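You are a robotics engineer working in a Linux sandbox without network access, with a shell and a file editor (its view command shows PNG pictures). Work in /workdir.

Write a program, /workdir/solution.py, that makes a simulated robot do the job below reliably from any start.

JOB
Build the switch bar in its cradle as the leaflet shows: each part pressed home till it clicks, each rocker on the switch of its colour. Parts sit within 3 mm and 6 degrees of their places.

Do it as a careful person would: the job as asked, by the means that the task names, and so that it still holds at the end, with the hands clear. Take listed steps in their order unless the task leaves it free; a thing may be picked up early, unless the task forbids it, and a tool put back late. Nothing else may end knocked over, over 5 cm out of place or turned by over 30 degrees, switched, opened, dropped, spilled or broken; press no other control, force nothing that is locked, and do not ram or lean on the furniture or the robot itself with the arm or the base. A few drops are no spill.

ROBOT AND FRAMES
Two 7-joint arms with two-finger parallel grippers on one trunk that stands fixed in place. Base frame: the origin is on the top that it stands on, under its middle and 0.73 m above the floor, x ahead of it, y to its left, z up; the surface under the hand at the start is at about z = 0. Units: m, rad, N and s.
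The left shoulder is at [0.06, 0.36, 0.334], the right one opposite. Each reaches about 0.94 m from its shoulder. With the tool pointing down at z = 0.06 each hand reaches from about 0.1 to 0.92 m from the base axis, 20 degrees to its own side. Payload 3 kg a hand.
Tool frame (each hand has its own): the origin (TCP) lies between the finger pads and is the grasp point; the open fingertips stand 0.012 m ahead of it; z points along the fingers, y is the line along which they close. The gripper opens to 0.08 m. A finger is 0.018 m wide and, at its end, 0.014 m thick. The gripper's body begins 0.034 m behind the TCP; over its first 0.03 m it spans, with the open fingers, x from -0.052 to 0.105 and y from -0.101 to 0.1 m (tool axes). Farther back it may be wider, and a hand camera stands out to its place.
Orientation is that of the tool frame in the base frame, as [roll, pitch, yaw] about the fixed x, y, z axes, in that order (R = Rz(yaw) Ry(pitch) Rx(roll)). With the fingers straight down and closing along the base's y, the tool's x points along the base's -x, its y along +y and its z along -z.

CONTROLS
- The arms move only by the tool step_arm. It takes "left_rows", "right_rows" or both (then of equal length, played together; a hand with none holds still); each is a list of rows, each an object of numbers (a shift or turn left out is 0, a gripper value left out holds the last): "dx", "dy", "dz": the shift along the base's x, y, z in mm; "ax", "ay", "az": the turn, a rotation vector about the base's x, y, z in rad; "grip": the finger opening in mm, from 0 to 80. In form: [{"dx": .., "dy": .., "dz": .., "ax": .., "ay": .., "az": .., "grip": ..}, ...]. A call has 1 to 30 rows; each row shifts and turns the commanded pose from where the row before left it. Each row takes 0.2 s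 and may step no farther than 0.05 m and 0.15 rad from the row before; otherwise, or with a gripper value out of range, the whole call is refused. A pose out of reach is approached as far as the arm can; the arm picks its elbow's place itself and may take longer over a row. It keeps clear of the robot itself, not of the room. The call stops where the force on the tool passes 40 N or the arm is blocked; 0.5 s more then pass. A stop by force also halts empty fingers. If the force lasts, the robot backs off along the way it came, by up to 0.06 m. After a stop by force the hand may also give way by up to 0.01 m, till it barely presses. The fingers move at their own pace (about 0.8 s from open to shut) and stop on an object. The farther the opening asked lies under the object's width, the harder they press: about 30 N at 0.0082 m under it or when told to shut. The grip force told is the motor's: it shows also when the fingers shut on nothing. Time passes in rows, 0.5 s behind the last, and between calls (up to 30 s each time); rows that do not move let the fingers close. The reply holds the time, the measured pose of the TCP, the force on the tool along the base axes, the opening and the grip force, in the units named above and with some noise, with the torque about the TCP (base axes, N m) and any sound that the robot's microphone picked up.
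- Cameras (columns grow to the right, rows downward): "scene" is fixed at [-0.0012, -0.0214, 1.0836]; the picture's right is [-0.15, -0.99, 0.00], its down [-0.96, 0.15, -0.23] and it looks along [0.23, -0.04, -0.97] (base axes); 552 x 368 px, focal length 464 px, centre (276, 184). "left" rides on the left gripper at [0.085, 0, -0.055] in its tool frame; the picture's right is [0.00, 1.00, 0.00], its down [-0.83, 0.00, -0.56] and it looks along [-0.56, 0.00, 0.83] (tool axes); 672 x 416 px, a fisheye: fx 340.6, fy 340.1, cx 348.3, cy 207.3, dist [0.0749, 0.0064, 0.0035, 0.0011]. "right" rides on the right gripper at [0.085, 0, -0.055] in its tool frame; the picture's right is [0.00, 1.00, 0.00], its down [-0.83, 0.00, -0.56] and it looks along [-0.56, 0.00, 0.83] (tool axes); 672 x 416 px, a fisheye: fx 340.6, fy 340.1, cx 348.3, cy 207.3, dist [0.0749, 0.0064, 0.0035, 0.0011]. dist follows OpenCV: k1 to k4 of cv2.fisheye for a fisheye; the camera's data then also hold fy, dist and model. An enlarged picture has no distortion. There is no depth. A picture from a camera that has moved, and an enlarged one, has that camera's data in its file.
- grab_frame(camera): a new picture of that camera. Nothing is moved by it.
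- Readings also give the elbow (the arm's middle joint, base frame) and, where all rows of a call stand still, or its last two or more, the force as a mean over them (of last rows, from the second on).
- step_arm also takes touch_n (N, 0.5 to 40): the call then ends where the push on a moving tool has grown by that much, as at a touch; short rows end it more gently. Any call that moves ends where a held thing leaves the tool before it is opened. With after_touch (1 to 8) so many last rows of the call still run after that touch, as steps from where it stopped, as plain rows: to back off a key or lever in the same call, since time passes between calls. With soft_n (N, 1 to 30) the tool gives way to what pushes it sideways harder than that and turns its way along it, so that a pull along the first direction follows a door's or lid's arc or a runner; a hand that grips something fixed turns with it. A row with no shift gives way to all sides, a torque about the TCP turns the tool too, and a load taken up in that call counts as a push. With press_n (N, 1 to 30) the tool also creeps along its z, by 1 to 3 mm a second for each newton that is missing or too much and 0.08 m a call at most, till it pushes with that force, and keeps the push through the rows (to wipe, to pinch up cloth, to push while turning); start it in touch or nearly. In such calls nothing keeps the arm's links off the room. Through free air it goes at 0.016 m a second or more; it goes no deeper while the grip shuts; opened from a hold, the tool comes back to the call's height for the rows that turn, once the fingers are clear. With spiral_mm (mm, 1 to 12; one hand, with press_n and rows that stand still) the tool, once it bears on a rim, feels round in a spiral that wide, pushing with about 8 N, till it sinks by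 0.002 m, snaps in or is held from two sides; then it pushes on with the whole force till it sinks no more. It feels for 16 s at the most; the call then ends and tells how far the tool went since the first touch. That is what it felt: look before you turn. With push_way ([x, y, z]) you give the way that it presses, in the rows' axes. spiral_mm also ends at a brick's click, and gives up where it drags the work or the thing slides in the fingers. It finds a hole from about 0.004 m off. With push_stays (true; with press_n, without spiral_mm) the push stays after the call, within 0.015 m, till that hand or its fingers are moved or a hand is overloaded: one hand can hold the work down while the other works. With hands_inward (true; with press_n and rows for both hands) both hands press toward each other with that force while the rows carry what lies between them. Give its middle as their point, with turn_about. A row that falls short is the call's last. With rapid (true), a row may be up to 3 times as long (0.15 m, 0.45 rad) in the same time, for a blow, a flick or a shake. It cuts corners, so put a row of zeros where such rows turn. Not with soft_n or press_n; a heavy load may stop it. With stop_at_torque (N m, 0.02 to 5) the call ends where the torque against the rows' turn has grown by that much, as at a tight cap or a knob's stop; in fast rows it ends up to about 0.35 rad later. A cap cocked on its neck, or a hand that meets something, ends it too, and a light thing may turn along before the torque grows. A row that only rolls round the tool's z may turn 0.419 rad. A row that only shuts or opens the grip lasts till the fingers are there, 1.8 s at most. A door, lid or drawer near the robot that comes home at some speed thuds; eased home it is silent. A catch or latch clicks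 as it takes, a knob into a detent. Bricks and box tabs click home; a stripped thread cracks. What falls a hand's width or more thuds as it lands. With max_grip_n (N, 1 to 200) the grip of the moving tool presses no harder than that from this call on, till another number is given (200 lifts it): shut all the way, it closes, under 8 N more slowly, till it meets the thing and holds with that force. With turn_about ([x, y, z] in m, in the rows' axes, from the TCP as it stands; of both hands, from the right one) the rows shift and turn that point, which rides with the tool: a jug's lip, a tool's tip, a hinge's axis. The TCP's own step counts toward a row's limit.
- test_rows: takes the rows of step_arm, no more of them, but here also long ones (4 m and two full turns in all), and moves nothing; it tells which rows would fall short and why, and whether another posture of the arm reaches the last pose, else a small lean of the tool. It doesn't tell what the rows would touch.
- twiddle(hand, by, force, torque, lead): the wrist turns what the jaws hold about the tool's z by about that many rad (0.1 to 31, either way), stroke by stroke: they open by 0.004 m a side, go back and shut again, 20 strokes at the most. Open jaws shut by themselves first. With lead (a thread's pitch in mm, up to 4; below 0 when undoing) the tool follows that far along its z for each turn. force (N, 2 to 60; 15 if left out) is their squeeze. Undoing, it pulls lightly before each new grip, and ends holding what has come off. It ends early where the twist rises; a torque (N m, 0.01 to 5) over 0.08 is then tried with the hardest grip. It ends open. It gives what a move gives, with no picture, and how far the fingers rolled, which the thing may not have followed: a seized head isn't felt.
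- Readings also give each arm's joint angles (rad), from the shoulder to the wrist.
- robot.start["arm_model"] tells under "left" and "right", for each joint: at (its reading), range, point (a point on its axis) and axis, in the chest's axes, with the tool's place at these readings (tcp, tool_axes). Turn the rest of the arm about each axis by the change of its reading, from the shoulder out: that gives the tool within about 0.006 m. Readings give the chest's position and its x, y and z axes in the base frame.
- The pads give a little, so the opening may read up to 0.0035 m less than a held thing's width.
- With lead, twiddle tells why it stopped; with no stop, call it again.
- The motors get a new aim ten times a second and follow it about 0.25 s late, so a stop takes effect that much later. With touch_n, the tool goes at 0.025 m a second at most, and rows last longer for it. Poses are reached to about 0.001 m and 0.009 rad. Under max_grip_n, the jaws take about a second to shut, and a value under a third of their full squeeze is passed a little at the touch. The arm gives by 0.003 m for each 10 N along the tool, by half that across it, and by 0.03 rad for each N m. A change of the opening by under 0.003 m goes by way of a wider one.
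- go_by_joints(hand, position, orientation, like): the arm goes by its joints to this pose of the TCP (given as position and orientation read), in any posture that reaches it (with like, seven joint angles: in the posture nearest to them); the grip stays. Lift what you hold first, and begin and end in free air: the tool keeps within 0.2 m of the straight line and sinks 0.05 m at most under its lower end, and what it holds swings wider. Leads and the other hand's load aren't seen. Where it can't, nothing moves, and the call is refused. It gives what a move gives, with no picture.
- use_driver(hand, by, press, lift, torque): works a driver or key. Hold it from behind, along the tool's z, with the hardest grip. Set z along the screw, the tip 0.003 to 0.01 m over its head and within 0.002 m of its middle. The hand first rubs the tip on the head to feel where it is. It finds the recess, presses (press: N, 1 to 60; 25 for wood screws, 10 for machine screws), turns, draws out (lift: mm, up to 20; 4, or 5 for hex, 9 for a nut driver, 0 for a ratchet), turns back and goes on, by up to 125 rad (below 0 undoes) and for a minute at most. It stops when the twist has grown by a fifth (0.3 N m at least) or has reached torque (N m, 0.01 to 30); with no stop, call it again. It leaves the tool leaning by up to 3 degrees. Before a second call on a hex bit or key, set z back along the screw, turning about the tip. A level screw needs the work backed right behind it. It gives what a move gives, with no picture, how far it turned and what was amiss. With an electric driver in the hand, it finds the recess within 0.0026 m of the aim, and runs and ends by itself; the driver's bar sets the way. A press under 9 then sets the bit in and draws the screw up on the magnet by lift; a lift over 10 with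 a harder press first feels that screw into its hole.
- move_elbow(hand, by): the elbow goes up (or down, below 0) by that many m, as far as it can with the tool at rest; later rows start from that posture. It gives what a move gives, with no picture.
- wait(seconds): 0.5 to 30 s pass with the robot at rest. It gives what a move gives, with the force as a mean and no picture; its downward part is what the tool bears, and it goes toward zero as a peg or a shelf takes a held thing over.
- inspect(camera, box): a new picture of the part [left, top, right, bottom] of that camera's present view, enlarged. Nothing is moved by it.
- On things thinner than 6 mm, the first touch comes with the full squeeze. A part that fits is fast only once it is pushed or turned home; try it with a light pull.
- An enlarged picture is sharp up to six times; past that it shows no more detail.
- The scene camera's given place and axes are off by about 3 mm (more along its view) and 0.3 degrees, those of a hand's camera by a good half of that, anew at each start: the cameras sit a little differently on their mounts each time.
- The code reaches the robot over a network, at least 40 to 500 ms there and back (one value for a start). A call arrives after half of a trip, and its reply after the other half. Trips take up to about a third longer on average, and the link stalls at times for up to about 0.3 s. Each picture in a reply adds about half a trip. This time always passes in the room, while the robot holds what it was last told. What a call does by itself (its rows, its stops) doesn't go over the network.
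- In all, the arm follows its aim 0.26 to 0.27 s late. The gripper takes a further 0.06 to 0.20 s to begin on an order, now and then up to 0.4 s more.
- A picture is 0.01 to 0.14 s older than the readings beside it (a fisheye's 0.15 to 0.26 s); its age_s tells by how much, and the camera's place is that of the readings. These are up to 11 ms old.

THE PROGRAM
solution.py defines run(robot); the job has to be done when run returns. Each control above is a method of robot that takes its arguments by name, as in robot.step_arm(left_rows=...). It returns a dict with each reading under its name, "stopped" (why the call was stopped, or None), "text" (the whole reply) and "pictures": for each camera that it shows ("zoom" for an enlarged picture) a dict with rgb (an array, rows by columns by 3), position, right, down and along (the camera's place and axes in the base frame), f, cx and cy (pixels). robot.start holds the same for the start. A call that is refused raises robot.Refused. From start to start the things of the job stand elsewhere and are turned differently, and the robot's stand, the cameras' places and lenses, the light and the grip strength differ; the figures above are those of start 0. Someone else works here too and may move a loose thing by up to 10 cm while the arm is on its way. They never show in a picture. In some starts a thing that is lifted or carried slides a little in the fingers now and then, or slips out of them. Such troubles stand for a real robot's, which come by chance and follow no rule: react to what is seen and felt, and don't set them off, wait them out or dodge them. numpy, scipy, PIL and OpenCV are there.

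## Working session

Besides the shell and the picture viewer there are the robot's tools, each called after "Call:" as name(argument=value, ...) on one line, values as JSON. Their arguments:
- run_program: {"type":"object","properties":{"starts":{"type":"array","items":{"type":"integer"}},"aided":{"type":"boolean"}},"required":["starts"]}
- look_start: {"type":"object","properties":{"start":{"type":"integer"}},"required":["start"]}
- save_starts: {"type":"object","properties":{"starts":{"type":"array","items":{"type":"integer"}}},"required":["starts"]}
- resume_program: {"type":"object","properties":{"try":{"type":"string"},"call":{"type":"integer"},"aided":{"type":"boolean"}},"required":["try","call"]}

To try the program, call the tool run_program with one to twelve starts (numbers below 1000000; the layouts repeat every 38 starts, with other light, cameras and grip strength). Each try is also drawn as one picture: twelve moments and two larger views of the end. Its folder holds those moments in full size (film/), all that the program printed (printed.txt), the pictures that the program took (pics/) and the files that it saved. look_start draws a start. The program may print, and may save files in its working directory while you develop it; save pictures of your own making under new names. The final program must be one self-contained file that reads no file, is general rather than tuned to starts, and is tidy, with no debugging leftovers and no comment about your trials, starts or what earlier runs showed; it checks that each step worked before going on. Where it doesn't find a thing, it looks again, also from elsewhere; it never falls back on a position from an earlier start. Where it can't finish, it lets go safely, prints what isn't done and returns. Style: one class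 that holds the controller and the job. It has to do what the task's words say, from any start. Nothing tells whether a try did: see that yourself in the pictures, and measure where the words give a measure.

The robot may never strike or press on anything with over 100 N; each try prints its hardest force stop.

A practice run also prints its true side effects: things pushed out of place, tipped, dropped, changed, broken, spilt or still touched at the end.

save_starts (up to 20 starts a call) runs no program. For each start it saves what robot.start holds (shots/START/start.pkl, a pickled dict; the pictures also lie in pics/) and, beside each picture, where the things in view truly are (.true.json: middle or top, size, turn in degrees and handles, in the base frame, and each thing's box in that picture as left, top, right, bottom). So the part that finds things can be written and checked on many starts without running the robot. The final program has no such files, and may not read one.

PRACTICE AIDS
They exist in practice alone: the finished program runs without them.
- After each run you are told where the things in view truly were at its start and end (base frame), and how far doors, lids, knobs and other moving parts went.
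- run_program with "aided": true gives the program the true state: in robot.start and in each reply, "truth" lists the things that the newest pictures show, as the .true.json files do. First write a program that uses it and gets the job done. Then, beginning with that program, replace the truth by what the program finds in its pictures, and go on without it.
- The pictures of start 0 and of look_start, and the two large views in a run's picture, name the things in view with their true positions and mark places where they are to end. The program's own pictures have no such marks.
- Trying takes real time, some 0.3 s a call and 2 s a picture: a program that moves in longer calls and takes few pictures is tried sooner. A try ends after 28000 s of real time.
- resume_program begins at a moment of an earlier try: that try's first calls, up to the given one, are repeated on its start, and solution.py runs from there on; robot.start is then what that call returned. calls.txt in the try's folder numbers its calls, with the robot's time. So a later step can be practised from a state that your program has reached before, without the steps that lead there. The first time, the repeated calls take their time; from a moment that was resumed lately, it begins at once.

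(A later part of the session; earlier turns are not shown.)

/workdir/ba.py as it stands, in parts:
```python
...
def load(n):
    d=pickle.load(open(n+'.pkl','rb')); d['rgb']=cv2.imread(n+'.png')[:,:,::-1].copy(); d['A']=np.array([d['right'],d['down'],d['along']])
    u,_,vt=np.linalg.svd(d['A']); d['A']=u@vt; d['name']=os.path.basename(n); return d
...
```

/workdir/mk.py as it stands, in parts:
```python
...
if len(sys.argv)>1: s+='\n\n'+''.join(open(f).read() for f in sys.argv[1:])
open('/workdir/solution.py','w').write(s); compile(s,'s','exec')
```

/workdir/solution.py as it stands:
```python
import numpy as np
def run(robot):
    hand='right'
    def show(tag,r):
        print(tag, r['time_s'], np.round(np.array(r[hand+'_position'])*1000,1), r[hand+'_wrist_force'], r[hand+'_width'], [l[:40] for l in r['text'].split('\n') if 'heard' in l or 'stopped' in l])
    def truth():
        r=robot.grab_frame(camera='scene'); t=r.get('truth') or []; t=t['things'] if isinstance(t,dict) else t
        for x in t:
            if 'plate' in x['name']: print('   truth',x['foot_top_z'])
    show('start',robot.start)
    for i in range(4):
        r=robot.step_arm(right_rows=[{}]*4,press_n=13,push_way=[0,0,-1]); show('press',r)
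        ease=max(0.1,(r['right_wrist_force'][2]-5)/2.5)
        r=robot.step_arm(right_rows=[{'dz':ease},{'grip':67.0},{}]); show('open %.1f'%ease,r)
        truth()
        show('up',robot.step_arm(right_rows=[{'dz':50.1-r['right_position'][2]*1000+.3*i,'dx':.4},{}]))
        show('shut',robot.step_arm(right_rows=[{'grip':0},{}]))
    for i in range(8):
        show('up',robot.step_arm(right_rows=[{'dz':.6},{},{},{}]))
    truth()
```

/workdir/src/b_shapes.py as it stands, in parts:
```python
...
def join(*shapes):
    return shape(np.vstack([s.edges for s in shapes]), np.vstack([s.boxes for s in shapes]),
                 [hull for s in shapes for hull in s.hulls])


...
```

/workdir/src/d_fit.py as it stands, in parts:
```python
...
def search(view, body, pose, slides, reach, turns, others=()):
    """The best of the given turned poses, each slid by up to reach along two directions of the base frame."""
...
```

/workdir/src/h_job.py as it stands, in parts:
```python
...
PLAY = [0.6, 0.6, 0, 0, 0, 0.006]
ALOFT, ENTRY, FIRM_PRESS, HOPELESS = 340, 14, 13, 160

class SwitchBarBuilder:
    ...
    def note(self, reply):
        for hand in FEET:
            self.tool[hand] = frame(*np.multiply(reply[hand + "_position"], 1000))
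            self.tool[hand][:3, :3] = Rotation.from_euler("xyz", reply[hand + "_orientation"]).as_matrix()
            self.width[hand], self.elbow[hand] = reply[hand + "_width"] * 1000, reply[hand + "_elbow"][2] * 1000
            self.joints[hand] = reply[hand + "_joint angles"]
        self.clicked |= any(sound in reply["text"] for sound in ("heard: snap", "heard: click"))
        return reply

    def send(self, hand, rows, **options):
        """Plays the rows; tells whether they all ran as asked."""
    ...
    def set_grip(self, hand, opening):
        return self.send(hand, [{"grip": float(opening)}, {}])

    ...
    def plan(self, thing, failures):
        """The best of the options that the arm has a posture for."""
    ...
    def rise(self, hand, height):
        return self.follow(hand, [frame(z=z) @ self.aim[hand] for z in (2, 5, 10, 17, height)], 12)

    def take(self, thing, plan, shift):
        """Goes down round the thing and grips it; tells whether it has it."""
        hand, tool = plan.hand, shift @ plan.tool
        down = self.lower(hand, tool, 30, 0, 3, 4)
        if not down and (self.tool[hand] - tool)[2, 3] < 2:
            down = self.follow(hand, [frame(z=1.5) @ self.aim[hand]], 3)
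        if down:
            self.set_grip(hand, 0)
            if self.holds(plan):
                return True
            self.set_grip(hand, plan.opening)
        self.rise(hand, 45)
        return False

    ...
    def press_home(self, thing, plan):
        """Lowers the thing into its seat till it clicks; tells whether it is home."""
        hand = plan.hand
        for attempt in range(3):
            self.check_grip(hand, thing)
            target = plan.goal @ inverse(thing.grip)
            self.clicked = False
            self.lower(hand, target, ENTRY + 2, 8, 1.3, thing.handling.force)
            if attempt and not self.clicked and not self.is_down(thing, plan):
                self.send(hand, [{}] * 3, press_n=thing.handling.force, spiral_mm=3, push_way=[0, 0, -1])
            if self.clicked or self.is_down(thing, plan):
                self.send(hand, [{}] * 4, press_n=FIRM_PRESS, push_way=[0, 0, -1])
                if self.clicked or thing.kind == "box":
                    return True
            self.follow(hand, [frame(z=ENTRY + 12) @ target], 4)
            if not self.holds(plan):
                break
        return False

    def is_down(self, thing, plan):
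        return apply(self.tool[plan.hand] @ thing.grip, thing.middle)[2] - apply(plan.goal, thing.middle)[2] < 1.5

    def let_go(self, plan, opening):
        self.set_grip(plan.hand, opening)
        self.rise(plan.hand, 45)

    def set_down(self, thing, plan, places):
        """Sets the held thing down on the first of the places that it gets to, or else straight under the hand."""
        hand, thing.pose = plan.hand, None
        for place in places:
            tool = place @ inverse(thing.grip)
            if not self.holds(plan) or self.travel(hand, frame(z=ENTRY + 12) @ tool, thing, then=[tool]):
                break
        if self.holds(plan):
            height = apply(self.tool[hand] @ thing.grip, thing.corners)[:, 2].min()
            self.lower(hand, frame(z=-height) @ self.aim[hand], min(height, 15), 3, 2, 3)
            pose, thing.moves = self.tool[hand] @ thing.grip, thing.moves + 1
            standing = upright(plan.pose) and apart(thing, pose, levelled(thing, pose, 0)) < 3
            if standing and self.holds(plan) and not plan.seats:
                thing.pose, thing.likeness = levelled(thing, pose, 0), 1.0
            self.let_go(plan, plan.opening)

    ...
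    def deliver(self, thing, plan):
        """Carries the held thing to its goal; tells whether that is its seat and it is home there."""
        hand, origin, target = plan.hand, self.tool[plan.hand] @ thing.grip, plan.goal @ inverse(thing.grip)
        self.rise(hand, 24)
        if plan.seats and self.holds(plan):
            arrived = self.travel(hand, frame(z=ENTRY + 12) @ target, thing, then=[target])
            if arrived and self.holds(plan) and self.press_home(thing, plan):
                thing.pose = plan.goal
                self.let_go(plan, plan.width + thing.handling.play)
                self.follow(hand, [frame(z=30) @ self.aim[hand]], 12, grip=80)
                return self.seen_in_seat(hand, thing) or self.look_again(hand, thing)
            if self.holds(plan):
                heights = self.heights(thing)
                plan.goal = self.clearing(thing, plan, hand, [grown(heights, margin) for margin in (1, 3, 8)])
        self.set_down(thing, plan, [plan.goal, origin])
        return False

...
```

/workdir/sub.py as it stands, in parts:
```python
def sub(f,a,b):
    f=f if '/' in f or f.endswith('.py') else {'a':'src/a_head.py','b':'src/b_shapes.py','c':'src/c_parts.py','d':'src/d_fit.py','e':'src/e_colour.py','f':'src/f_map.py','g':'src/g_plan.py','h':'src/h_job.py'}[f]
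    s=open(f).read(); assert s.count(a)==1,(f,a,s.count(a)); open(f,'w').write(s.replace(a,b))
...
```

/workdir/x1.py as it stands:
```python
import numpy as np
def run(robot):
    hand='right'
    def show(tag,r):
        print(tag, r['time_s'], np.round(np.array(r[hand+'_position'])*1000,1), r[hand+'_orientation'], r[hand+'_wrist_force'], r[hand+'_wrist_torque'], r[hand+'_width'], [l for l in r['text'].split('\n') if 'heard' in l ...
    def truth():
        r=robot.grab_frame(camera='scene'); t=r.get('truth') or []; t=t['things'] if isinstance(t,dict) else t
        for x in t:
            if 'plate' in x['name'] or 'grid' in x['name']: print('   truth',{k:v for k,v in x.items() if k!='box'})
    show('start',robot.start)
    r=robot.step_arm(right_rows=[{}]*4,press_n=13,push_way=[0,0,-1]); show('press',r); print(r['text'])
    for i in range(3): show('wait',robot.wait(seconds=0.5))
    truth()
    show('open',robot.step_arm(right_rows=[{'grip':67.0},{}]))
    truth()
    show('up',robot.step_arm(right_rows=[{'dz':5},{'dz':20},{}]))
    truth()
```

```bash
cd /workdir; cat src/g_plan.py; sed -n 134,147p runs/034_start24/log.txt
```

```text
# ---------------------------------------------------------------- ways and grasps

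FEET = {"left": np.array([60.0, 360, 0]), "right": np.array([60.0, -360, 0])}
EASY_TWIST = {"left": -np.pi / 4, "right": np.pi / 4}
MIRROR = {"left": np.diag([1.0, -1, 1, 1]), "right": np.eye(4)}
SHOULDER, UPPER_ARM, FOREARM, HAND = np.array([[60, -360, 334], [82.5, 0, 316], [-82.5, 0, 384], [-88, 0, 207]])
JOINT_LOW = np.array([-2.86, -1.73, -2.86, 0.10, -2.86, -0.58, -3.65])
JOINT_HIGH = np.array([2.86, 1.73, 2.86, 3.04, 2.86, 3.12, 2.08])
POSTS = np.array([[60, -360], [60, 360], [0, 0]])
# How far the hand, the wrist's two joints, the forearm's two ends and the elbow stay from each foot and the mast.
POST_ROOM = np.array([[99, 99, 30], [135, 135, 65], [130, 170, 117], [120, 130, 114], [0, 130, 114], [0, 130, 100]])
FAR_LIMIT = 640
DOWN = np.diag([-1.0, 1, -1, 1])
MOUNT = frame(85, 0, -55) @ turn(-34.2 * DEG * Y) @ frame(yaw=np.pi / 2)
PITCHES = np.array([0, -8, 8, -16, 16, -26, 26, -31, -36, 36, 45, 50, 55, 60]) * DEG
PITCH_RANGE = -26 * DEG, 45 * DEG
DETOUR = 15


def lattice(body):
    """Points spread through the shape's boxes."""
    points = []
    for low, high in body.boxes:
        spacing = max(5, np.linalg.norm(high - low) / 18)
        points += itertools.product(*(np.linspace(a, b, int((b - a) / spacing) + 2) for a, b in zip(low, high)))
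    return np.array(points)


@functools.lru_cache(maxsize=None)
def hand_points(width):
    return lattice(join(gripper(width), solid((26, 105), 28, (-110, -42)), solid(42, 42, (-260, -110))))


HAND_BODY = hand_points(0)[hand_points(0)[:, 2] < -33]


def arm_terms(hand, pose):
    """A tool pose as its distance, bearing and height from the arm's foot, the wrist's twist and the tool's swing."""
    x, y, z = pose[:3, 3] - FEET[hand]
    swing = unit(np.cross(-Z, pose[:3, 2])) * np.arccos(np.clip(-pose[2, 2], -1, 1))
    yaw, bearing = heading(turn(-swing) @ pose @ DOWN), np.arctan2(y, x)
    return np.r_[np.hypot(x, y), bearing, z, wrap(yaw - bearing - EASY_TWIST[hand]), apply(frame(yaw=-yaw), swing)[:2]]


def arm_pose(hand, terms):
    distance, bearing, z, twist, *swing = terms
    place = FEET[hand] + (distance * np.cos(bearing), distance * np.sin(bearing), z)
    return frame(*place, twist + bearing + EASY_TWIST[hand]) @ turn([*swing, 0]) @ DOWN


def turns(axis, angles):
    return Rotation.from_rotvec(np.outer(angles, axis)).as_matrix()


def postures(pose):
    """The right arm's postures for a tool pose: their joint angles, points on their links, and the elbow's axis."""
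    q7 = np.tile(wrap(np.arange(-52, 53) * 0.06 - arm_terms("right", pose)[3]) - EASY_TWIST["right"], 2)
    wrist = pose[:3, :3] @ turns(-Z, q7)
    back = (SHOULDER - pose[:3, 3]) @ wrist + HAND
    upper, lower = np.linalg.norm(UPPER_ARM), np.linalg.norm(FOREARM)
    bend = ((back ** 2).sum(1) - upper ** 2 - lower ** 2) / (2 * upper * lower)
    q4 = np.arccos(bend.clip(-1, 0.999)) + np.arcsin(UPPER_ARM[0] / upper) - np.arcsin(FOREARM[0] / lower)
    x, _, z = (-FOREARM - turns(-Y, q4) @ UPPER_ARM).T
    sine = np.clip(-back[:, 1] / x, -1, 1)
    q5 = np.arctan2(sine, np.sqrt(1 - sine ** 2) * np.repeat([1, -1], len(sine) // 2))
    q6 = wrap(np.arctan2(x * np.cos(q5), z) - np.arctan2(back[:, 0], back[:, 2]) - 1) + 1
    forearm = wrist @ turns(-Y, q6) @ turns(-Z, q5)
    arm = forearm @ turns(-Y, q4)
    side = np.where(arm[:, 0, 0] * arm[:, 0, 2] + arm[:, 1, 0] * arm[:, 1, 2] < 0, -1, 1) * np.sign(arm[:, 2, 2])
    joints = np.c_[np.arctan2(side * arm[:, 1, 2], side * arm[:, 0, 2]), side * np.arccos(arm[:, 2, 2].clip(-1, 1)),
                   np.arctan2(side * arm[:, 2, 1], -side * arm[:, 2, 0]), q4, q5, q6, q7]
    elbow, joint = SHOULDER + arm @ UPPER_ARM, pose[:3, 3] - wrist @ HAND
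    links = np.stack([joint + wrist[..., 0] * HAND[0], joint, joint - 110 * forearm[..., 2],
                      joint - 260 * forearm[..., 2], elbow], 1)
    exact = (np.abs(bend) < 0.999) & (np.abs(back[:, 1]) < np.abs(x))
    return joints[exact], links[exact], arm[exact, :, 1]


def easiest_posture(hand, pose):
    """The best posture for a tool pose. Its strain is 0 with the arm at ease and 10 at about its limits."""
    pose = MIRROR[hand] @ pose @ MIRROR[hand]
    joints, links, axis = postures(pose)
    if not len(joints):
        return Record(strain=1e3, joints=None, elbow=0)
    body = np.linalg.norm(apply(pose, hand_points(60))[:, None, :2] - POSTS, axis=2).min(0) - POST_ROOM[0]
    gap = np.minimum((np.linalg.norm(links[:, :, None, :2] - POSTS, axis=3) - POST_ROOM[1:]).min((1, 2)), body.min())
    play = np.minimum(joints - JOINT_LOW, JOINT_HIGH - joints)
    excess = np.c_[1 - gap / 50, 1.1 - play / [0.9, 0.4, 0.9, 0.45, 0.9, 0.4, 0.9], (1.8 - joints[:, 3]) / 1.15,
                   (links[:, 0, 0] - FAR_LIMIT) / 80 + 1]
    costs = 10 * (excess.clip(0, 1.2) ** 4).sum(1) + 1.5 * (12 - gap).clip(0) + 8 * axis[:, 2] ** 2
    costs += 1e3 * (play.min(1) < 0) + (links[:, 0, 0] - FAR_LIMIT).clip(0) + 16 * ramp(abs(joints[:, 4]), 1.5, 2.4)
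    best = costs.argmin()
    return Record(strain=costs[best], joints=joints[best].tolist(), elbow=links[best, -1, 2])


def strain(hand, pose):
    return easiest_posture(hand, pose).strain


def way(hand, start, goal, points, heights):
    """Poses along an arc round the arm's foot, lifted so that the tool's points stay over the map's surface."""
    a, b = arm_terms(hand, start), arm_terms(hand, goal)
    out, bearing, up, twist, *swing = b - a
    count = max(np.linalg.norm([out, bearing * max(a[0], b[0]), up]) / 15,
                np.linalg.norm([twist + bearing, *swing]) / 0.09)
    poses = [arm_pose(hand, terms) for terms in np.linspace(a, b, int(count) + 2)]
    farthest = np.array([apply(pose, points)[:, 0].max() for pose in poses])
    excess = (farthest - max(FAR_LIMIT, farthest[0], farthest[-1])).clip(0)
    poses = [frame(-back) @ pose for back, pose in zip(excess, poses)]
    lifts = ndimage.maximum_filter1d([max(0.0, overlap(heights, points, pose)) for pose in poses], 5)
    steps = np.arange(len(poses))
    lifts = (lifts - 12 * np.abs(steps - steps[:, None])).max(1)
    return [frame(z=lift) @ pose for lift, pose in zip(lifts, poses)]


def backed_off(pose):
    """The pose moved away from the nearest of the arms' feet and the mast, to where the hand has room to turn."""
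    away = min(pose[:2, 3] - POSTS, key=np.linalg.norm)
    return frame(*unit(unit(away) + (0.7, 0)) * max(0, 270 - np.linalg.norm(away))) @ pose


def thinned(poses):
    return [poses[round(i)] for i in np.linspace(0, len(poses) - 1, min(len(poses), 20))]


def upright(pose):
    return pose[2, 2] > np.cos(3.5 * DEG)


def levelled(thing, pose, floor):
    """The thing standing exactly upright at this height, where it is."""
    return frame(*apply(pose, thing.middle)[:2], floor, heading(pose))


def twins(thing, pose, steps=2):
    """The poses at which the thing looks the same; a round one is turned in so many steps."""
    count = round(2 * np.pi / thing.period) if thing.period else steps
    return [pose @ frame(yaw=2 * np.pi * i / count) for i in range(count)]


def resting_lies(thing):
    """The ways that the thing can lie on the table or the rest."""
    if thing.long:
        return [frame(), frame(z=REST_HEIGHT)]
    tilts = map(turn, (0 * X, X * np.pi / 2, Y * np.pi / 2, X * np.pi))
    return [frame(z=-apply(tilt, thing.corners)[:, 2].min()) @ tilt for tilt in tilts]


def pinches(thing):
    """Where the fingers can take the thing: the point between them, the axis that they close along, the width there,
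    and whether it can go into the bar so held."""
    middle, (length, width, _) = thing.handling.grip * Z, thing.size
    if thing.kind == "grid":
        return [(middle, X, 3.6, True)]
    found = [(middle, Y, width, True)]
    if thing.period and thing.kind != "plate":
        found += [(middle + s * 0.38 * length * X, Y, width, False) for s in (-1, 1)]
    if thing.period and not thing.long:
        found += [(middle + s * 0.35 * width * Y, X, length, False) for s in ((0, -1, 1) if width > 20 else (0,))]
    if thing.kind == "box":
        found += [(np.array([x, y, 21]), Y, 3, False) for x in (-50, 0, 50) for y in (-26.5, 26.5)]
    return found


def stances(thing, pose, pinch, axis):
    """The poses that the thing may have between the shut fingers, and how far they have to turn it to get there."""
    if thing.period == 0 and abs(pose[2, 2]) < 0.97:
        return [(pose @ frame(yaw=np.arctan2(pose[2, 1], pose[2, 0]) - np.pi * (pose[2, 0] < 0)), 0)]
    if thing.period == 0:
        return [(pose @ frame(yaw=spin * DEG), 0) for spin in range(0, 180, 15)]
    closing, middle = pose[:3, :3] @ axis, apply(pose, pinch)
    slant = np.arcsin(np.clip(closing[2], -1, 1))
    pose = turn(unit(np.cross(Z, closing)) * slant, middle) @ pose
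    skews = np.array([0] if thing.long else [0, -15, 15, -30, 30]) * DEG
    return [(turn(Z * skew, middle) @ pose, np.hypot(skew, slant)) for skew in skews if abs(slant) < 0.7]


def grasps(thing, pose):
    """The ways to take the thing where it lies. A fitting grasp is one that can also put it into the bar. The roll is
    how the hand has to turn it so that it ends nearer to upright when it is set down."""
    leans = [(0, 0)] + [(s * a * DEG, -s * b) for s in (-1, 1) for a, b in ((7, 0), (9, 7)) if thing.kind == "plate"]
    rooms = (3,) if thing.kind == "grid" else (6, 3)
    for pinch, axis, width, fitting in pinches(thing):
        for (lying, skew), side in itertools.product(stances(thing, pose, pinch, axis), (-1, 1)):
            closing, middle = side * lying[:3, :3] @ axis, apply(lying, pinch)
            level = frame(*middle, np.arctan2(-closing[0], closing[1]))
            tipped = np.arctan2(lying[:3, 2] @ level[:3, 0], lying[2, 2])
            floor = apply(pose, thing.corners)[:, 2].min() + 1.4
            if abs(tipped) < 0.6:
                floor = max(floor - 0.8, middle[2] - pinch[2] + thing.handling.tips)
            pitches = [np.clip(tipped, *PITCH_RANGE)] if thing.long else PITCHES
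            span = width / np.cos(skew) + 18 * np.tan(abs(skew))
            for pitch, (lean, aside), room in itertools.product(pitches, leans, rooms):
                dip = 12.3 * np.cos(pitch) + 9 * abs(np.sin(pitch))
                tool = level @ frame(z=max(0, floor + dip - middle[2])) @ turn(X * lean) @ turn(Y * pitch) @ DOWN
                lift = max(0, 2 - apply(tool, HAND_BODY)[:, 2].min())
                if lift > 1 + thing.handling.grip - thing.handling.tips:
                    continue
                tool = frame(z=lift) @ tool
                roll = righting_roll(tipped, pitch)
                direct = fitting and upright(pose) and skew < 4 * DEG and abs(pitch - tipped) < 20 * DEG
                cost = ((pitch - tipped * (abs(tipped) < 0.6)) / DEG / 16) ** 2 * (1 if upright(pose) else 0.2)
                cost += (abs(lean) + abs(skew)) / DEG / 5 + abs(aside) / 5 + (6 - room + lift) / 2 + 5 * any(pinch[:2])
                cost += 0 if direct else DETOUR if roll is not None else 3 * DETOUR
                yield Record(pose=lying, level=level, tool=frame(*level[:3, 1] * aside) @ tool, pitch=pitch, width=width,
                             grip=inverse(tool) @ lying, opening=round(min(80, span + 2 * (room + abs(aside)))),
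                             roll=roll or 0.0, fitting=direct, cost=cost)


def righting_roll(tipped, pitch):
    """The roll that brings a tipped thing upright, or an overturned one onto its side; None if it is too far."""
    for end in [0] if abs(tipped) < 2.1 else [np.pi / 2, -np.pi / 2]:
        wanted = wrap(end - tipped)
        roll = np.clip(pitch + wanted, min(pitch, PITCH_RANGE[0]), max(pitch, PITCH_RANGE[1])) - pitch
        if abs(wanted - roll) < 0.38:
            return roll
    return None


def vantage_points(hand, point, headroom):
    """Tool poses that show a point from four sides, as far as the arm has room, and how awkward they are."""
    options, chosen, total = [], [], 0
    for yaw, pitch in itertools.product(np.arange(12) * 30 * DEG, np.array([-10, 10, 30, 50]) * DEG):
        tool = frame(*point, yaw) @ turn(Y * pitch) @ frame(z=100) @ DOWN
        lift = max(0, overlap(headroom, hand_points(80), tool))
        tool = frame(z=lift) @ tool
        options.append((strain(hand, tool) + lift / 15 + 3 * pitch, tool, unit(apply(tool, MOUNT[:3, 3]) - point)))
    for _ in range(4):
        costs = [cost + sum(25 * ramp(sight @ other[2], 0.4, 1) ** 2 for other in chosen) for cost, _, sight in options]
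        chosen, total = chosen + [options[np.argmin(costs)]], total + min(costs)
    return total, sorted((tool for _, tool, _ in chosen), key=lambda tool: arm_terms(hand, tool)[3])


def crowding(maps, width, tool):
    """How near the hand comes to other things: 0 well clear, 10 at a touch."""
    return sum(weight * np.clip(overlap(heights, hand_points(width), tool), 0, most)
               for heights, weight, most in zip(maps, (6, 1, 0.3), (30, 4, 4)))


def repetition(failed, hand, tool):
    """How much a grasp is like one that has failed: in its place and the way it closes, or all over."""
    near = np.linalg.norm((tool - failed.tool)[:2, 3]) < 25
    alike = hand == failed.hand and np.linalg.norm(rotation_between(tool, failed.tool)) < 0.2
    return near * (8 * (abs(tool[:3, 1] @ failed.tool[:3, 1]) > 0.95) + 12 * alike)
 bar v56 [0.2, 0.87, -0.04] 0.97
== face plate t 486.2
 plan t=486.2 right seats=True cost 3 strain 0 pitch 0 roll 0 w58 open 80 at [ 483.9 -106.1   10. ] tests 0 cpu 0
 hover v57 True [ 1.  -1.6  0.   0.   0.   0. ]
 take True w 57.1 [-0.2  0.5  1.   0.1 -0.  -0.1]
 grip v58 [ 0.7 -0.5 -1.  -0.1 -0.  -0.1] bias [ 0.  -0.7 -0.2  0.6  0.1 -1.1] agree 0.92
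 slid v59 [ 0.   0.  -0.1  0.3  0.   0. ] w 57.1
    {'touch_n': 5} 6 True [ 0.6 -0.8 14.9  0.1 -0.2  0.3] F [0.6, 0.7, 0.3] 
    {'touch_n': 10} 20 False [-0.2  0.6  1.5 -0.2 -0.7 -0.1] F [-2.7, 1.2, 2.0] 
   ! 510.4 ['heard: snap']
    {'press_n': 13} 4 True [ 0.2  0.7  0.4 -0.2 -0.2 -0.4] F [-4.1, -2.7, 12.4] click
 home True
   ! 512.5 ['heard: pop']
 bar v60 [0.1, 1.02, 0.12] 0.59
```

```bash
cd /workdir; cat > t24.py <<'E'
import glob,re,pickle,os
import numpy as np
out=[]
for f in sorted(glob.glob('runs/0[23]*/log.txt')):
    L=open(f).read().split('\n'); now=None
    for i,l in enumerate(L):
        if l.startswith('== '): now=l[3:].split(' t ')[0]
        m=re.search(r"slid v(\d+)",l)
        if m: v=int(m.group(1))
        m=re.search(r"\{'press_n': 13\} 4 \w+ \[(.*?)\] F \[(.*?)\] (click)?",l)
        if m and m.group(3) and now=='face plate':
            p=[float(x) for x in m.group(1).split()]; F=[float(x) for x in m.group(2).split(',')]
            pop=any('pop' in x for x in L[i:i+4])
            fn=os.path.dirname(f)+'/v%03d.pkl'%v
            if not os.path.exists(fn): continue
            T=pickle.load(open(fn,'rb'))['tool']
            early='click' in L[i-1] or 'click' in L[i-2]
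            out.append((p[2],f[5:-8],'lean %.1f pitch %.1f'%(np.degrees(np.arcsin(T[2,1])),np.degrees(np.arcsin(T[2,0]))),p,F,'early' if early else '','POP' if pop else ''))
for o in sorted(out): print(*o[1:])
E
python t24.py
```

```text
032_start4 lean 8.8 pitch 0.4 [-0.8, 0.2, -0.8, 0.4, 0.1, 0.3] [-3.4, 4.0, 11.2] early 
025_start4 lean 0.0 pitch 0.1 [-0.3, -0.2, -0.5, -0.2, 0.1, 0.1] [-0.5, -1.5, 13.0] early 
026_start9 lean -9.2 pitch -0.1 [0.5, 0.2, -0.1, 0.1, 0.0, 0.1] [-1.9, -0.8, 9.8] early 
031_start19 lean 9.0 pitch -0.1 [-0.3, -0.1, -0.1, 0.1, -0.0, 0.3] [-2.3, 4.0, 11.9] early 
032_start36 lean -9.0 pitch -0.1 [-1.1, 0.4, -0.1, 0.1, 0.0, -0.3] [-3.2, -7.8, 11.7] early 
032_start9 lean 8.8 pitch 0.1 [-0.4, 0.9, -0.1, -0.2, 0.1, -0.0] [-2.1, 4.6, 13.4] early 
024_start0 lean 9.0 pitch 0.2 [0.5, -0.4, 0.0, 0.0, -0.0, 0.2] [-4.1, 2.9, 12.1] early 
025_start3 lean 6.5 pitch 0.5 [0.6, -0.6, -0.0, -0.0, -0.2, 0.2] [-3.6, -0.8, 10.8] early 
026_start10 lean -8.8 pitch -0.2 [0.4, -0.4, -0.0, -0.2, 0.1, -0.3] [-5.7, -4.3, 11.6] early 
026_start13 lean 9.0 pitch 0.1 [0.2, 0.2, -0.0, -0.2, 0.0, 0.0] [-3.2, 1.7, 11.0] early 
026_start14 lean -9.0 pitch 0.0 [-0.3, -0.1, 0.0, 0.5, -0.1, 0.2] [-3.9, -2.0, 12.5] early 
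026_start6 lean -6.2 pitch 0.3 [0.4, -0.5, -0.0, -0.0, -0.0, -0.0] [-1.4, -1.1, 12.4] early 
026_start7 lean -9.1 pitch 0.1 [-0.2, 0.6, 0.0, -0.1, -0.0, -0.2] [-3.1, -2.4, 12.7] early 
032_start14 lean 9.1 pitch 0.3 [-0.7, 0.2, -0.0, 0.0, 0.1, 0.2] [-1.8, 5.4, 12.4] early 
032_start18 lean 6.9 pitch 0.2 [0.0, 0.3, -0.0, -0.3, 0.1, -0.0] [-0.7, 2.0, 12.8] early 
032_start5 lean -8.8 pitch -0.2 [-0.0, 0.1, 0.0, -0.2, -0.1, 0.1] [-2.1, -3.2, 12.8] early 
034_start21 lean -8.5 pitch 0.1 [0.8, 0.7, 0.0, -0.5, -0.0, -0.3] [-6.9, -7.8, 14.9] early 
034_start27 lean -9.0 pitch 0.2 [0.2, 0.6, -0.0, -0.0, -0.1, -0.0] [-0.6, -3.7, 10.8] early 
031_start35 lean 9.0 pitch -0.4 [0.4, 0.1, 0.1, -0.1, 0.1, -0.1] [-2.0, 3.2, 12.4] early 
031_start9 lean 9.1 pitch 0.1 [-0.8, 0.1, 0.1, -0.2, 0.1, -0.2] [-1.0, 1.6, 12.5] early 
032_start17 lean 6.7 pitch 0.0 [0.1, 0.7, 0.1, 0.0, 0.0, 0.1] [-4.9, 4.1, 12.1] early 
034_start18 lean 7.3 pitch -0.3 [-0.1, 0.9, 0.1, 0.6, 0.0, -0.1] [-1.7, 5.7, 13.1] early 
026_start15 lean -8.8 pitch 0.2 [-0.1, 0.0, 0.2, 0.0, -0.0, 0.1] [-1.1, -3.1, 13.7] early 
026_start17 lean -6.9 pitch -0.1 [0.1, 0.4, 0.2, -0.1, -0.1, -0.1] [-0.8, -0.9, 9.5] early 
031_start18 lean 7.2 pitch -0.2 [0.0, 0.1, 0.2, -0.3, -0.1, 0.1] [-2.2, 6.5, 12.1] early 
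031_start36 lean 8.9 pitch 0.4 [-0.2, 0.4, 0.2, 0.2, 0.1, 0.0] [-4.3, -0.5, 7.7]  
032_start19 lean 8.8 pitch 0.0 [-0.4, 0.1, 0.2, 0.0, 0.1, 0.0] [-1.4, 4.1, 12.1] early 
032_start33 lean -7.2 pitch 0.1 [-0.2, 0.8, 0.2, -0.3, -0.1, 0.1] [-0.7, -2.0, 12.1] early 
034_start14 lean 9.2 pitch 0.0 [-0.6, -0.2, 0.2, 0.0, 0.0, -0.2] [-3.2, 3.4, 12.2] early 
026_start8 lean -8.9 pitch 0.3 [0.4, 0.2, 0.3, 0.1, -0.1, 0.0] [-1.2, -3.8, 14.3]  POP
032_start16 lean 9.2 pitch 0.0 [-0.0, 0.9, 0.3, 0.1, 0.0, -0.2] [-0.2, 0.0, 9.1] early 
034_start22 lean -9.1 pitch 0.2 [0.0, 0.0, 0.3, -0.0, -0.2, -0.2] [-2.6, -3.9, 13.9]  
034_start25 lean 9.0 pitch 0.2 [-0.4, 0.3, 0.3, 0.0, 0.0, -0.2] [-1.2, 3.3, 12.1] early 
034_start26 lean -8.9 pitch 0.0 [-0.7, 0.3, 0.3, -0.1, 0.0, 0.1] [-5.0, -4.8, 11.3] early 
026_start20 lean -9.2 pitch 0.3 [0.3, 0.2, 0.4, -0.0, 0.0, -0.1] [-2.4, -5.0, 12.1] early 
034_start24 lean -9.1 pitch 0.1 [0.2, 0.7, 0.4, -0.2, -0.2, -0.4] [-4.1, -2.7, 12.4]  POP
025_start2 lean -7.0 pitch -0.1 [-0.0, -0.0, 0.5, 0.3, -0.2, 0.0] [-3.8, -2.1, 12.7] early 
031_start13 lean 9.2 pitch 0.2 [0.8, 0.3, 0.6, 1.2, 0.1, -0.4] [-1.7, 1.1, 12.4]  POP
031_start12 lean 8.7 pitch 0.4 [-1.4, -0.3, 0.8, 0.1, 0.1, 0.1] [-1.3, 2.4, 12.1]  POP
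034_start23 lean -8.5 pitch -0.3 [0.8, -0.0, 0.9, -0.5, -0.0, -0.2] [-3.5, -6.2, 13.5] early POP
034_start36 lean -8.6 pitch 0.1 [0.6, 0.2, 0.9, 0.0, -0.0, -0.1] [-1.7, -5.0, 10.3] early POP
```

```bash
cd /workdir; python - <<'E'
s=open('x1.py').read()
a=s.index("    r=robot.step_arm(right_rows=[{}]*4")
s=s[:a]+'''    for f in (13,18,24):
        r=robot.step_arm(right_rows=[{}]*5,press_n=f,push_way=[0,0,-1]); show('press',r); print(r['right_orientation'],r['right_wrist_torque']); truth()
    ease=max(0.1,(r['right_wrist_force'][2]-5)/2.5)
    r=robot.step_arm(right_rows=[{'dz':ease},{},{}]); show('ease %.1f'%ease,r)
    r=robot.step_arm(right_rows=[{'dz':.1},{'grip':67.0},{}]); show('open',r)
    truth()
'''
s=s.replace("r[hand+'_orientation'], ","").replace("r[hand+'_wrist_torque'], ","").replace("[l for","[l[:40] for").replace(" or 'grid' in x['name']","").replace("{k:v for k,v in x.items() if k!='box'}","x['foot_top_z'],x['centre'],x['tilt']")
open('solution.py','w').write(s)
E
```

```text
(no output)
```

Call:
resume_program(try="034_start24", call=275, aided=true)

```text
start 24: the program ran to its end; ended at 514 s after 9 calls; force stops 0; side effects: none; picture: runs/038_start24/film.png
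truly, at the start (base frame, m): grey back box middle [0.158, -0.108, 0.013], turned -110.0 degrees; red terminal strip middle [0.377, -0.134, 0.008], turned 123.0 degrees; blue terminal strip middle [0.392, 0.035, 0.008], turned -82.0 degrees; black grid middle [0.487, 0.115, 0.015], turned -90.0 degrees; black pilot module middle [0.247, 0.247, 0.014], turned -23.0 degrees; red switch module middle [0.21, 0.339, 0.013], turned 118.0 degrees; blue switch module middle [0.393, 0.144, 0.013], turned -40.0 degrees; grey dimmer module middle [0.158, 0.046, 0.014], turned -138.0 degrees; white outlet module middle [0.182, 0.166, 0.011], turned -68.0 degrees; white outlet module middle [0.264, -0.058, 0.011], turned -176.0 degrees; white face plate middle [0.485, -0.105, 0.015], turned -90.0 degrees; orange lens middle [0.404, 0.221, 0.007], turned -122.0 degrees; red rocker middle [0.255, -0.131, 0.006], turned -23.0 degrees; blue rocker middle [0.309, -0.081, 0.006], turned 145.0 degrees; cream dimmer knob middle [0.413, -0.063, 0.008], turned 128.0 degrees; switch bar leaflet middle [0.639, 0.106, 0.133], turned -90.0 degrees
truly, at the end (base frame, m): grey back box middle [0.294, 0.09, 0.021], turned -90.0 degrees; black grid middle [0.294, 0.09, 0.034], turned -90.0 degrees; black pilot module middle [0.295, 0.15, 0.043], turned -90.0 degrees; red switch module middle [0.294, 0.126, 0.042], turned 90.0 degrees; blue switch module middle [0.295, 0.102, 0.042], turned -90.0 degrees; grey dimmer module middle [0.295, 0.078, 0.043], turned 89.0 degrees; white outlet module middle [0.295, 0.03, 0.04], turned -90.0 degrees; white outlet module middle [0.295, 0.054, 0.04], turned -90.0 degrees; white face plate middle [0.294, 0.09, 0.043], turned -90.0 degrees; orange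 lens middle [0.404, 0.221, 0.007], turned -122.0 degrees; red rocker middle [0.255, -0.131, 0.006], turned -23.0 degrees; blue rocker middle [0.309, -0.081, 0.006], turned 145.0 degrees; cream dimmer knob middle [0.413, -0.063, 0.008], turned 128.0 degrees; frame rest middle [0.486, 0.005, 0.005], turned -90.0 degrees; brass lamp shell middle [0.33, 0.395, 0.013], turned -90.0 degrees; brass lamp shell middle [0.255, 0.395, 0.013], turned -90.0 degrees
start 505.6 [294.9  91.1  50.4] [-2.0, 0.9, -0.6] 0.0571 ['heard: snap', 'stopped in row 14 (right hand): the forc']
press 507.3 [294.8  91.3  50.1] [-6.6, -2.6, 10.6] 0.0571 []
[-2.99, 0.002, -1.564] [-0.06, 0.05, -0.05]
   truth [0.038, 0.048] [0.296, 0.089, 0.043] 0
press 509.0 [294.7  91.5  50. ] [-6.8, -5.0, 18.1] 0.0571 []
[-2.99, 0.002, -1.564] [-0.11, 0.03, -0.03]
   truth [0.038, 0.047] [0.296, 0.09, 0.043] 0
press 510.7 [294.6  91.7  50. ] [-9.0, -6.2, 21.3] 0.0571 []
[-2.99, 0.002, -1.564] [-0.16, 0.07, -0.07]
   truth [0.038, 0.047] [0.296, 0.09, 0.043] 0
ease 6.5 512.0 [295.1  91.5  50.4] [-6.5, 0.8, 8.8] 0.0571 []
open 513.9 [296.6  90.5  47.3] [0.1, 0.7, 0.7] 0.0671 []
   truth [0.038, 0.047] [0.294, 0.09, 0.043] 0
```

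```bash
cd /workdir; cat > t25.py <<'E'
import glob,re,collections
import numpy as np
rows=collections.defaultdict(list)
for f in sorted(glob.glob('runs/03[124]*/log.txt')):
    L=open(f).read().split('\n'); now=None; last=None; hand=None
    for i,l in enumerate(L):
        if l.startswith('== '): now=l[3:].split(' t ')[0]
        m=re.search(r" plan t=\S+ (\w+) ",l)
        if m: hand=m.group(1)
        m=re.search(r" take True w \S+ \[(.*?)\]",l)
        if m: rows[(now,'same' if last==hand else 'other')].append([float(x) for x in m.group(1).split()][:3]); last=None
        if 'home True' in l: last=hand
for k,v in sorted(rows.items()):
    v=np.array(v); print(k,len(v),v.mean(0).round(2),v.std(0).round(2))
E
python t25.py
```

```text
('back box', 'other') 28 [ 0.29  0.11 -0.04] [0.55 0.46 0.75]
('blue rocker', 'other') 26 [-0.02  0.03  0.14] [0.49 0.56 0.48]
('blue rocker', 'same') 19 [-0.15  0.06  0.69] [0.76 0.63 0.76]
('blue strip', 'other') 14 [ 0.01 -0.06  0.1 ] [0.66 0.51 0.47]
('blue strip', 'same') 20 [-0.    0.03  0.8 ] [0.57 0.55 0.63]
('blue switch', 'other') 6 [ 0.12  0.17 -0.23] [0.41 0.58 1.56]
('blue switch', 'same') 25 [ 0.07 -0.16  0.8 ] [0.37 0.53 0.73]
('dimmer', 'other') 4 [ 0.2   0.3  -0.22] [0.29 0.37 0.19]
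('dimmer', 'same') 22 [-0.07 -0.02  0.98] [0.39 0.45 0.51]
('face plate', 'same') 27 [-0.3  -0.    0.83] [0.53 0.63 0.61]
('first outlet', 'other') 8 [-0.09  0.43  0.51] [0.57 0.72 0.76]
('first outlet', 'same') 23 [0.15 0.1  0.73] [0.52 0.58 0.61]
('grid', 'other') 2 [ 0.25 -0.2  -0.65] [0.25 0.2  0.05]
('grid', 'same') 25 [-0.3  -0.12  1.01] [0.69 0.58 0.78]
('knob', 'other') 9 [0.1  0.04 0.28] [0.47 0.65 0.42]
('knob', 'same') 18 [0.03 0.   0.74] [0.72 0.61 0.5 ]
('lens', 'other') 36 [-0.06 -0.21  0.05] [0.65 0.54 0.71]
('lens', 'same') 23 [-0.06  0.15  0.67] [0.52 0.63 0.52]
('pilot', 'other') 11 [ 0.31 -0.22  0.47] [0.37 0.8  0.85]
('pilot', 'same') 17 [0.14 0.01 0.93] [0.61 0.78 0.83]
('red rocker', 'other') 11 [-0.05  0.13  0.08] [0.26 0.58 0.63]
('red rocker', 'same') 23 [-0.01  0.03  0.69] [0.36 0.59 0.49]
('red strip', 'other') 13 [-0.12  0.26  0.19] [0.48 0.57 0.51]
('red strip', 'same') 19 [-0.3  -0.07  0.58] [0.6  0.63 0.7 ]
('red switch', 'other') 12 [ 0.04 -0.15  0.15] [0.48 0.47 0.41]
('red switch', 'same') 19 [ 0.25 -0.24  0.77] [0.4  0.5  0.61]
('second outlet', 'other') 14 [ 0.21  0.12 -0.01] [0.73 0.42 0.58]
('second outlet', 'same') 19 [ 0.09 -0.07  1.05] [0.45 0.55 0.67]
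```

```bash
cd /workdir; cat sub.py; sed -n 1,20p src/a_head.py; python - <<'E'
from sub import *
sub('h','''        self.clicked |= any(sound in reply["text"] for sound in ("heard: snap", "heard: click"))
''','''        for sound in re.findall("snap|click|pop", " ".join(re.findall("heard:.*", reply["text"]))):
            self.clicked = sound != "pop"
''')
sub('h','''        """Lowers the thing into its seat till it clicks; tells whether it is home."""''','''        """Lowers the thing into its seat till it clicks; tells whether it is home and free of the fingers."""''')
sub('h','''            if self.clicked or self.is_down(thing, plan):
                self.send(hand, [{}] * 4, press_n=FIRM_PRESS, push_way=[0, 0, -1])
                if self.clicked or thing.kind == "box":
                    return True
''','''            if (self.clicked or self.is_down(thing, plan)) and self.make_fast(thing, plan):
                return True
''')
sub('h','''    def let_go(self, plan, opening):
        self.set_grip(plan.hand, opening)
        self.rise(plan.hand, 45)
''','''    def make_fast(self, thing, plan):
        """Presses the thing firmly and opens the fingers; takes hold and presses harder if it pops off its catch."""
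        for force in FIRM_PRESSES:
            self.send(plan.hand, [{}] * 4, press_n=force, push_way=[0, 0, -1])
            self.clicked |= thing.kind == "box"
            if not self.clicked and force == FIRM_PRESSES[0]:
                break
            self.set_grip(plan.hand, plan.width + thing.handling.play)
            if self.clicked:
                return True
            self.set_grip(plan.hand, 0)
        return False

    def let_go(self, plan):
        self.set_grip(plan.hand, plan.opening)
        self.rise(plan.hand, 45)
''')
sub('h','''                self.let_go(plan, plan.width + thing.handling.play)
''','''                self.rise(hand, 45)
''')
s=open('src/h_job.py').read().replace('self.let_go(plan, plan.opening)','self.let_go(plan)').replace('ALOFT, ENTRY, FIRM_PRESS, HOPELESS = 340, 14, 13, 160','ALOFT, ENTRY, HOPELESS = 340, 14, 160\nFIRM_PRESSES = 13, 19, 25')
open('src/h_job.py','w').write(s)
E
grep -n "^import\|^from" src/a_head.py
```

```text
def sub(f,a,b):
    f=f if '/' in f or f.endswith('.py') else {'a':'src/a_head.py','b':'src/b_shapes.py','c':'src/c_parts.py','d':'src/d_fit.py','e':'src/e_colour.py','f':'src/f_map.py','g':'src/g_plan.py','h':'src/h_job.py'}[f]
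    s=open(f).read(); assert s.count(a)==1,(f,a,s.count(a)); open(f,'w').write(s.replace(a,b))
def between(f,a,b,new):
    f=f if '/' in f or f.endswith('.py') else {'a':'src/a_head.py','b':'src/b_shapes.py','c':'src/c_parts.py','d':'src/d_fit.py','e':'src/e_colour.py','f':'src/f_map.py','g':'src/g_plan.py','h':'src/h_job.py'}[f]
    s=open(f).read(); i=s.index(a); j=s.index(b,i+1) if b else len(s); open(f,'w').write(s[:i]+new+s[j:])
"""Builds the switch bar in its cradle. Lengths are in mm and angles in rad; poses are 4 x 4 matrices."""
import contextlib
import functools
import itertools
from types import SimpleNamespace as Record

import cv2
import numpy as np
from scipy import ndimage
from scipy.optimize import least_squares
from scipy.spatial import ConvexHull
from scipy.spatial.transform import Rotation

X, Y, Z = np.eye(3)
DEG = np.pi / 180


# ---------------------------------------------------------------- poses

def frame(x=0.0, y=0.0, z=0.0, yaw=0.0):
2:import contextlib
3:import functools
4:import itertools
5:from types import SimpleNamespace as Record
7:import cv2
8:import numpy as np
9:from scipy import ndimage
10:from scipy.optimize import least_squares
11:from scipy.spatial import ConvexHull
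12:from scipy.spatial.transform import Rotation
```

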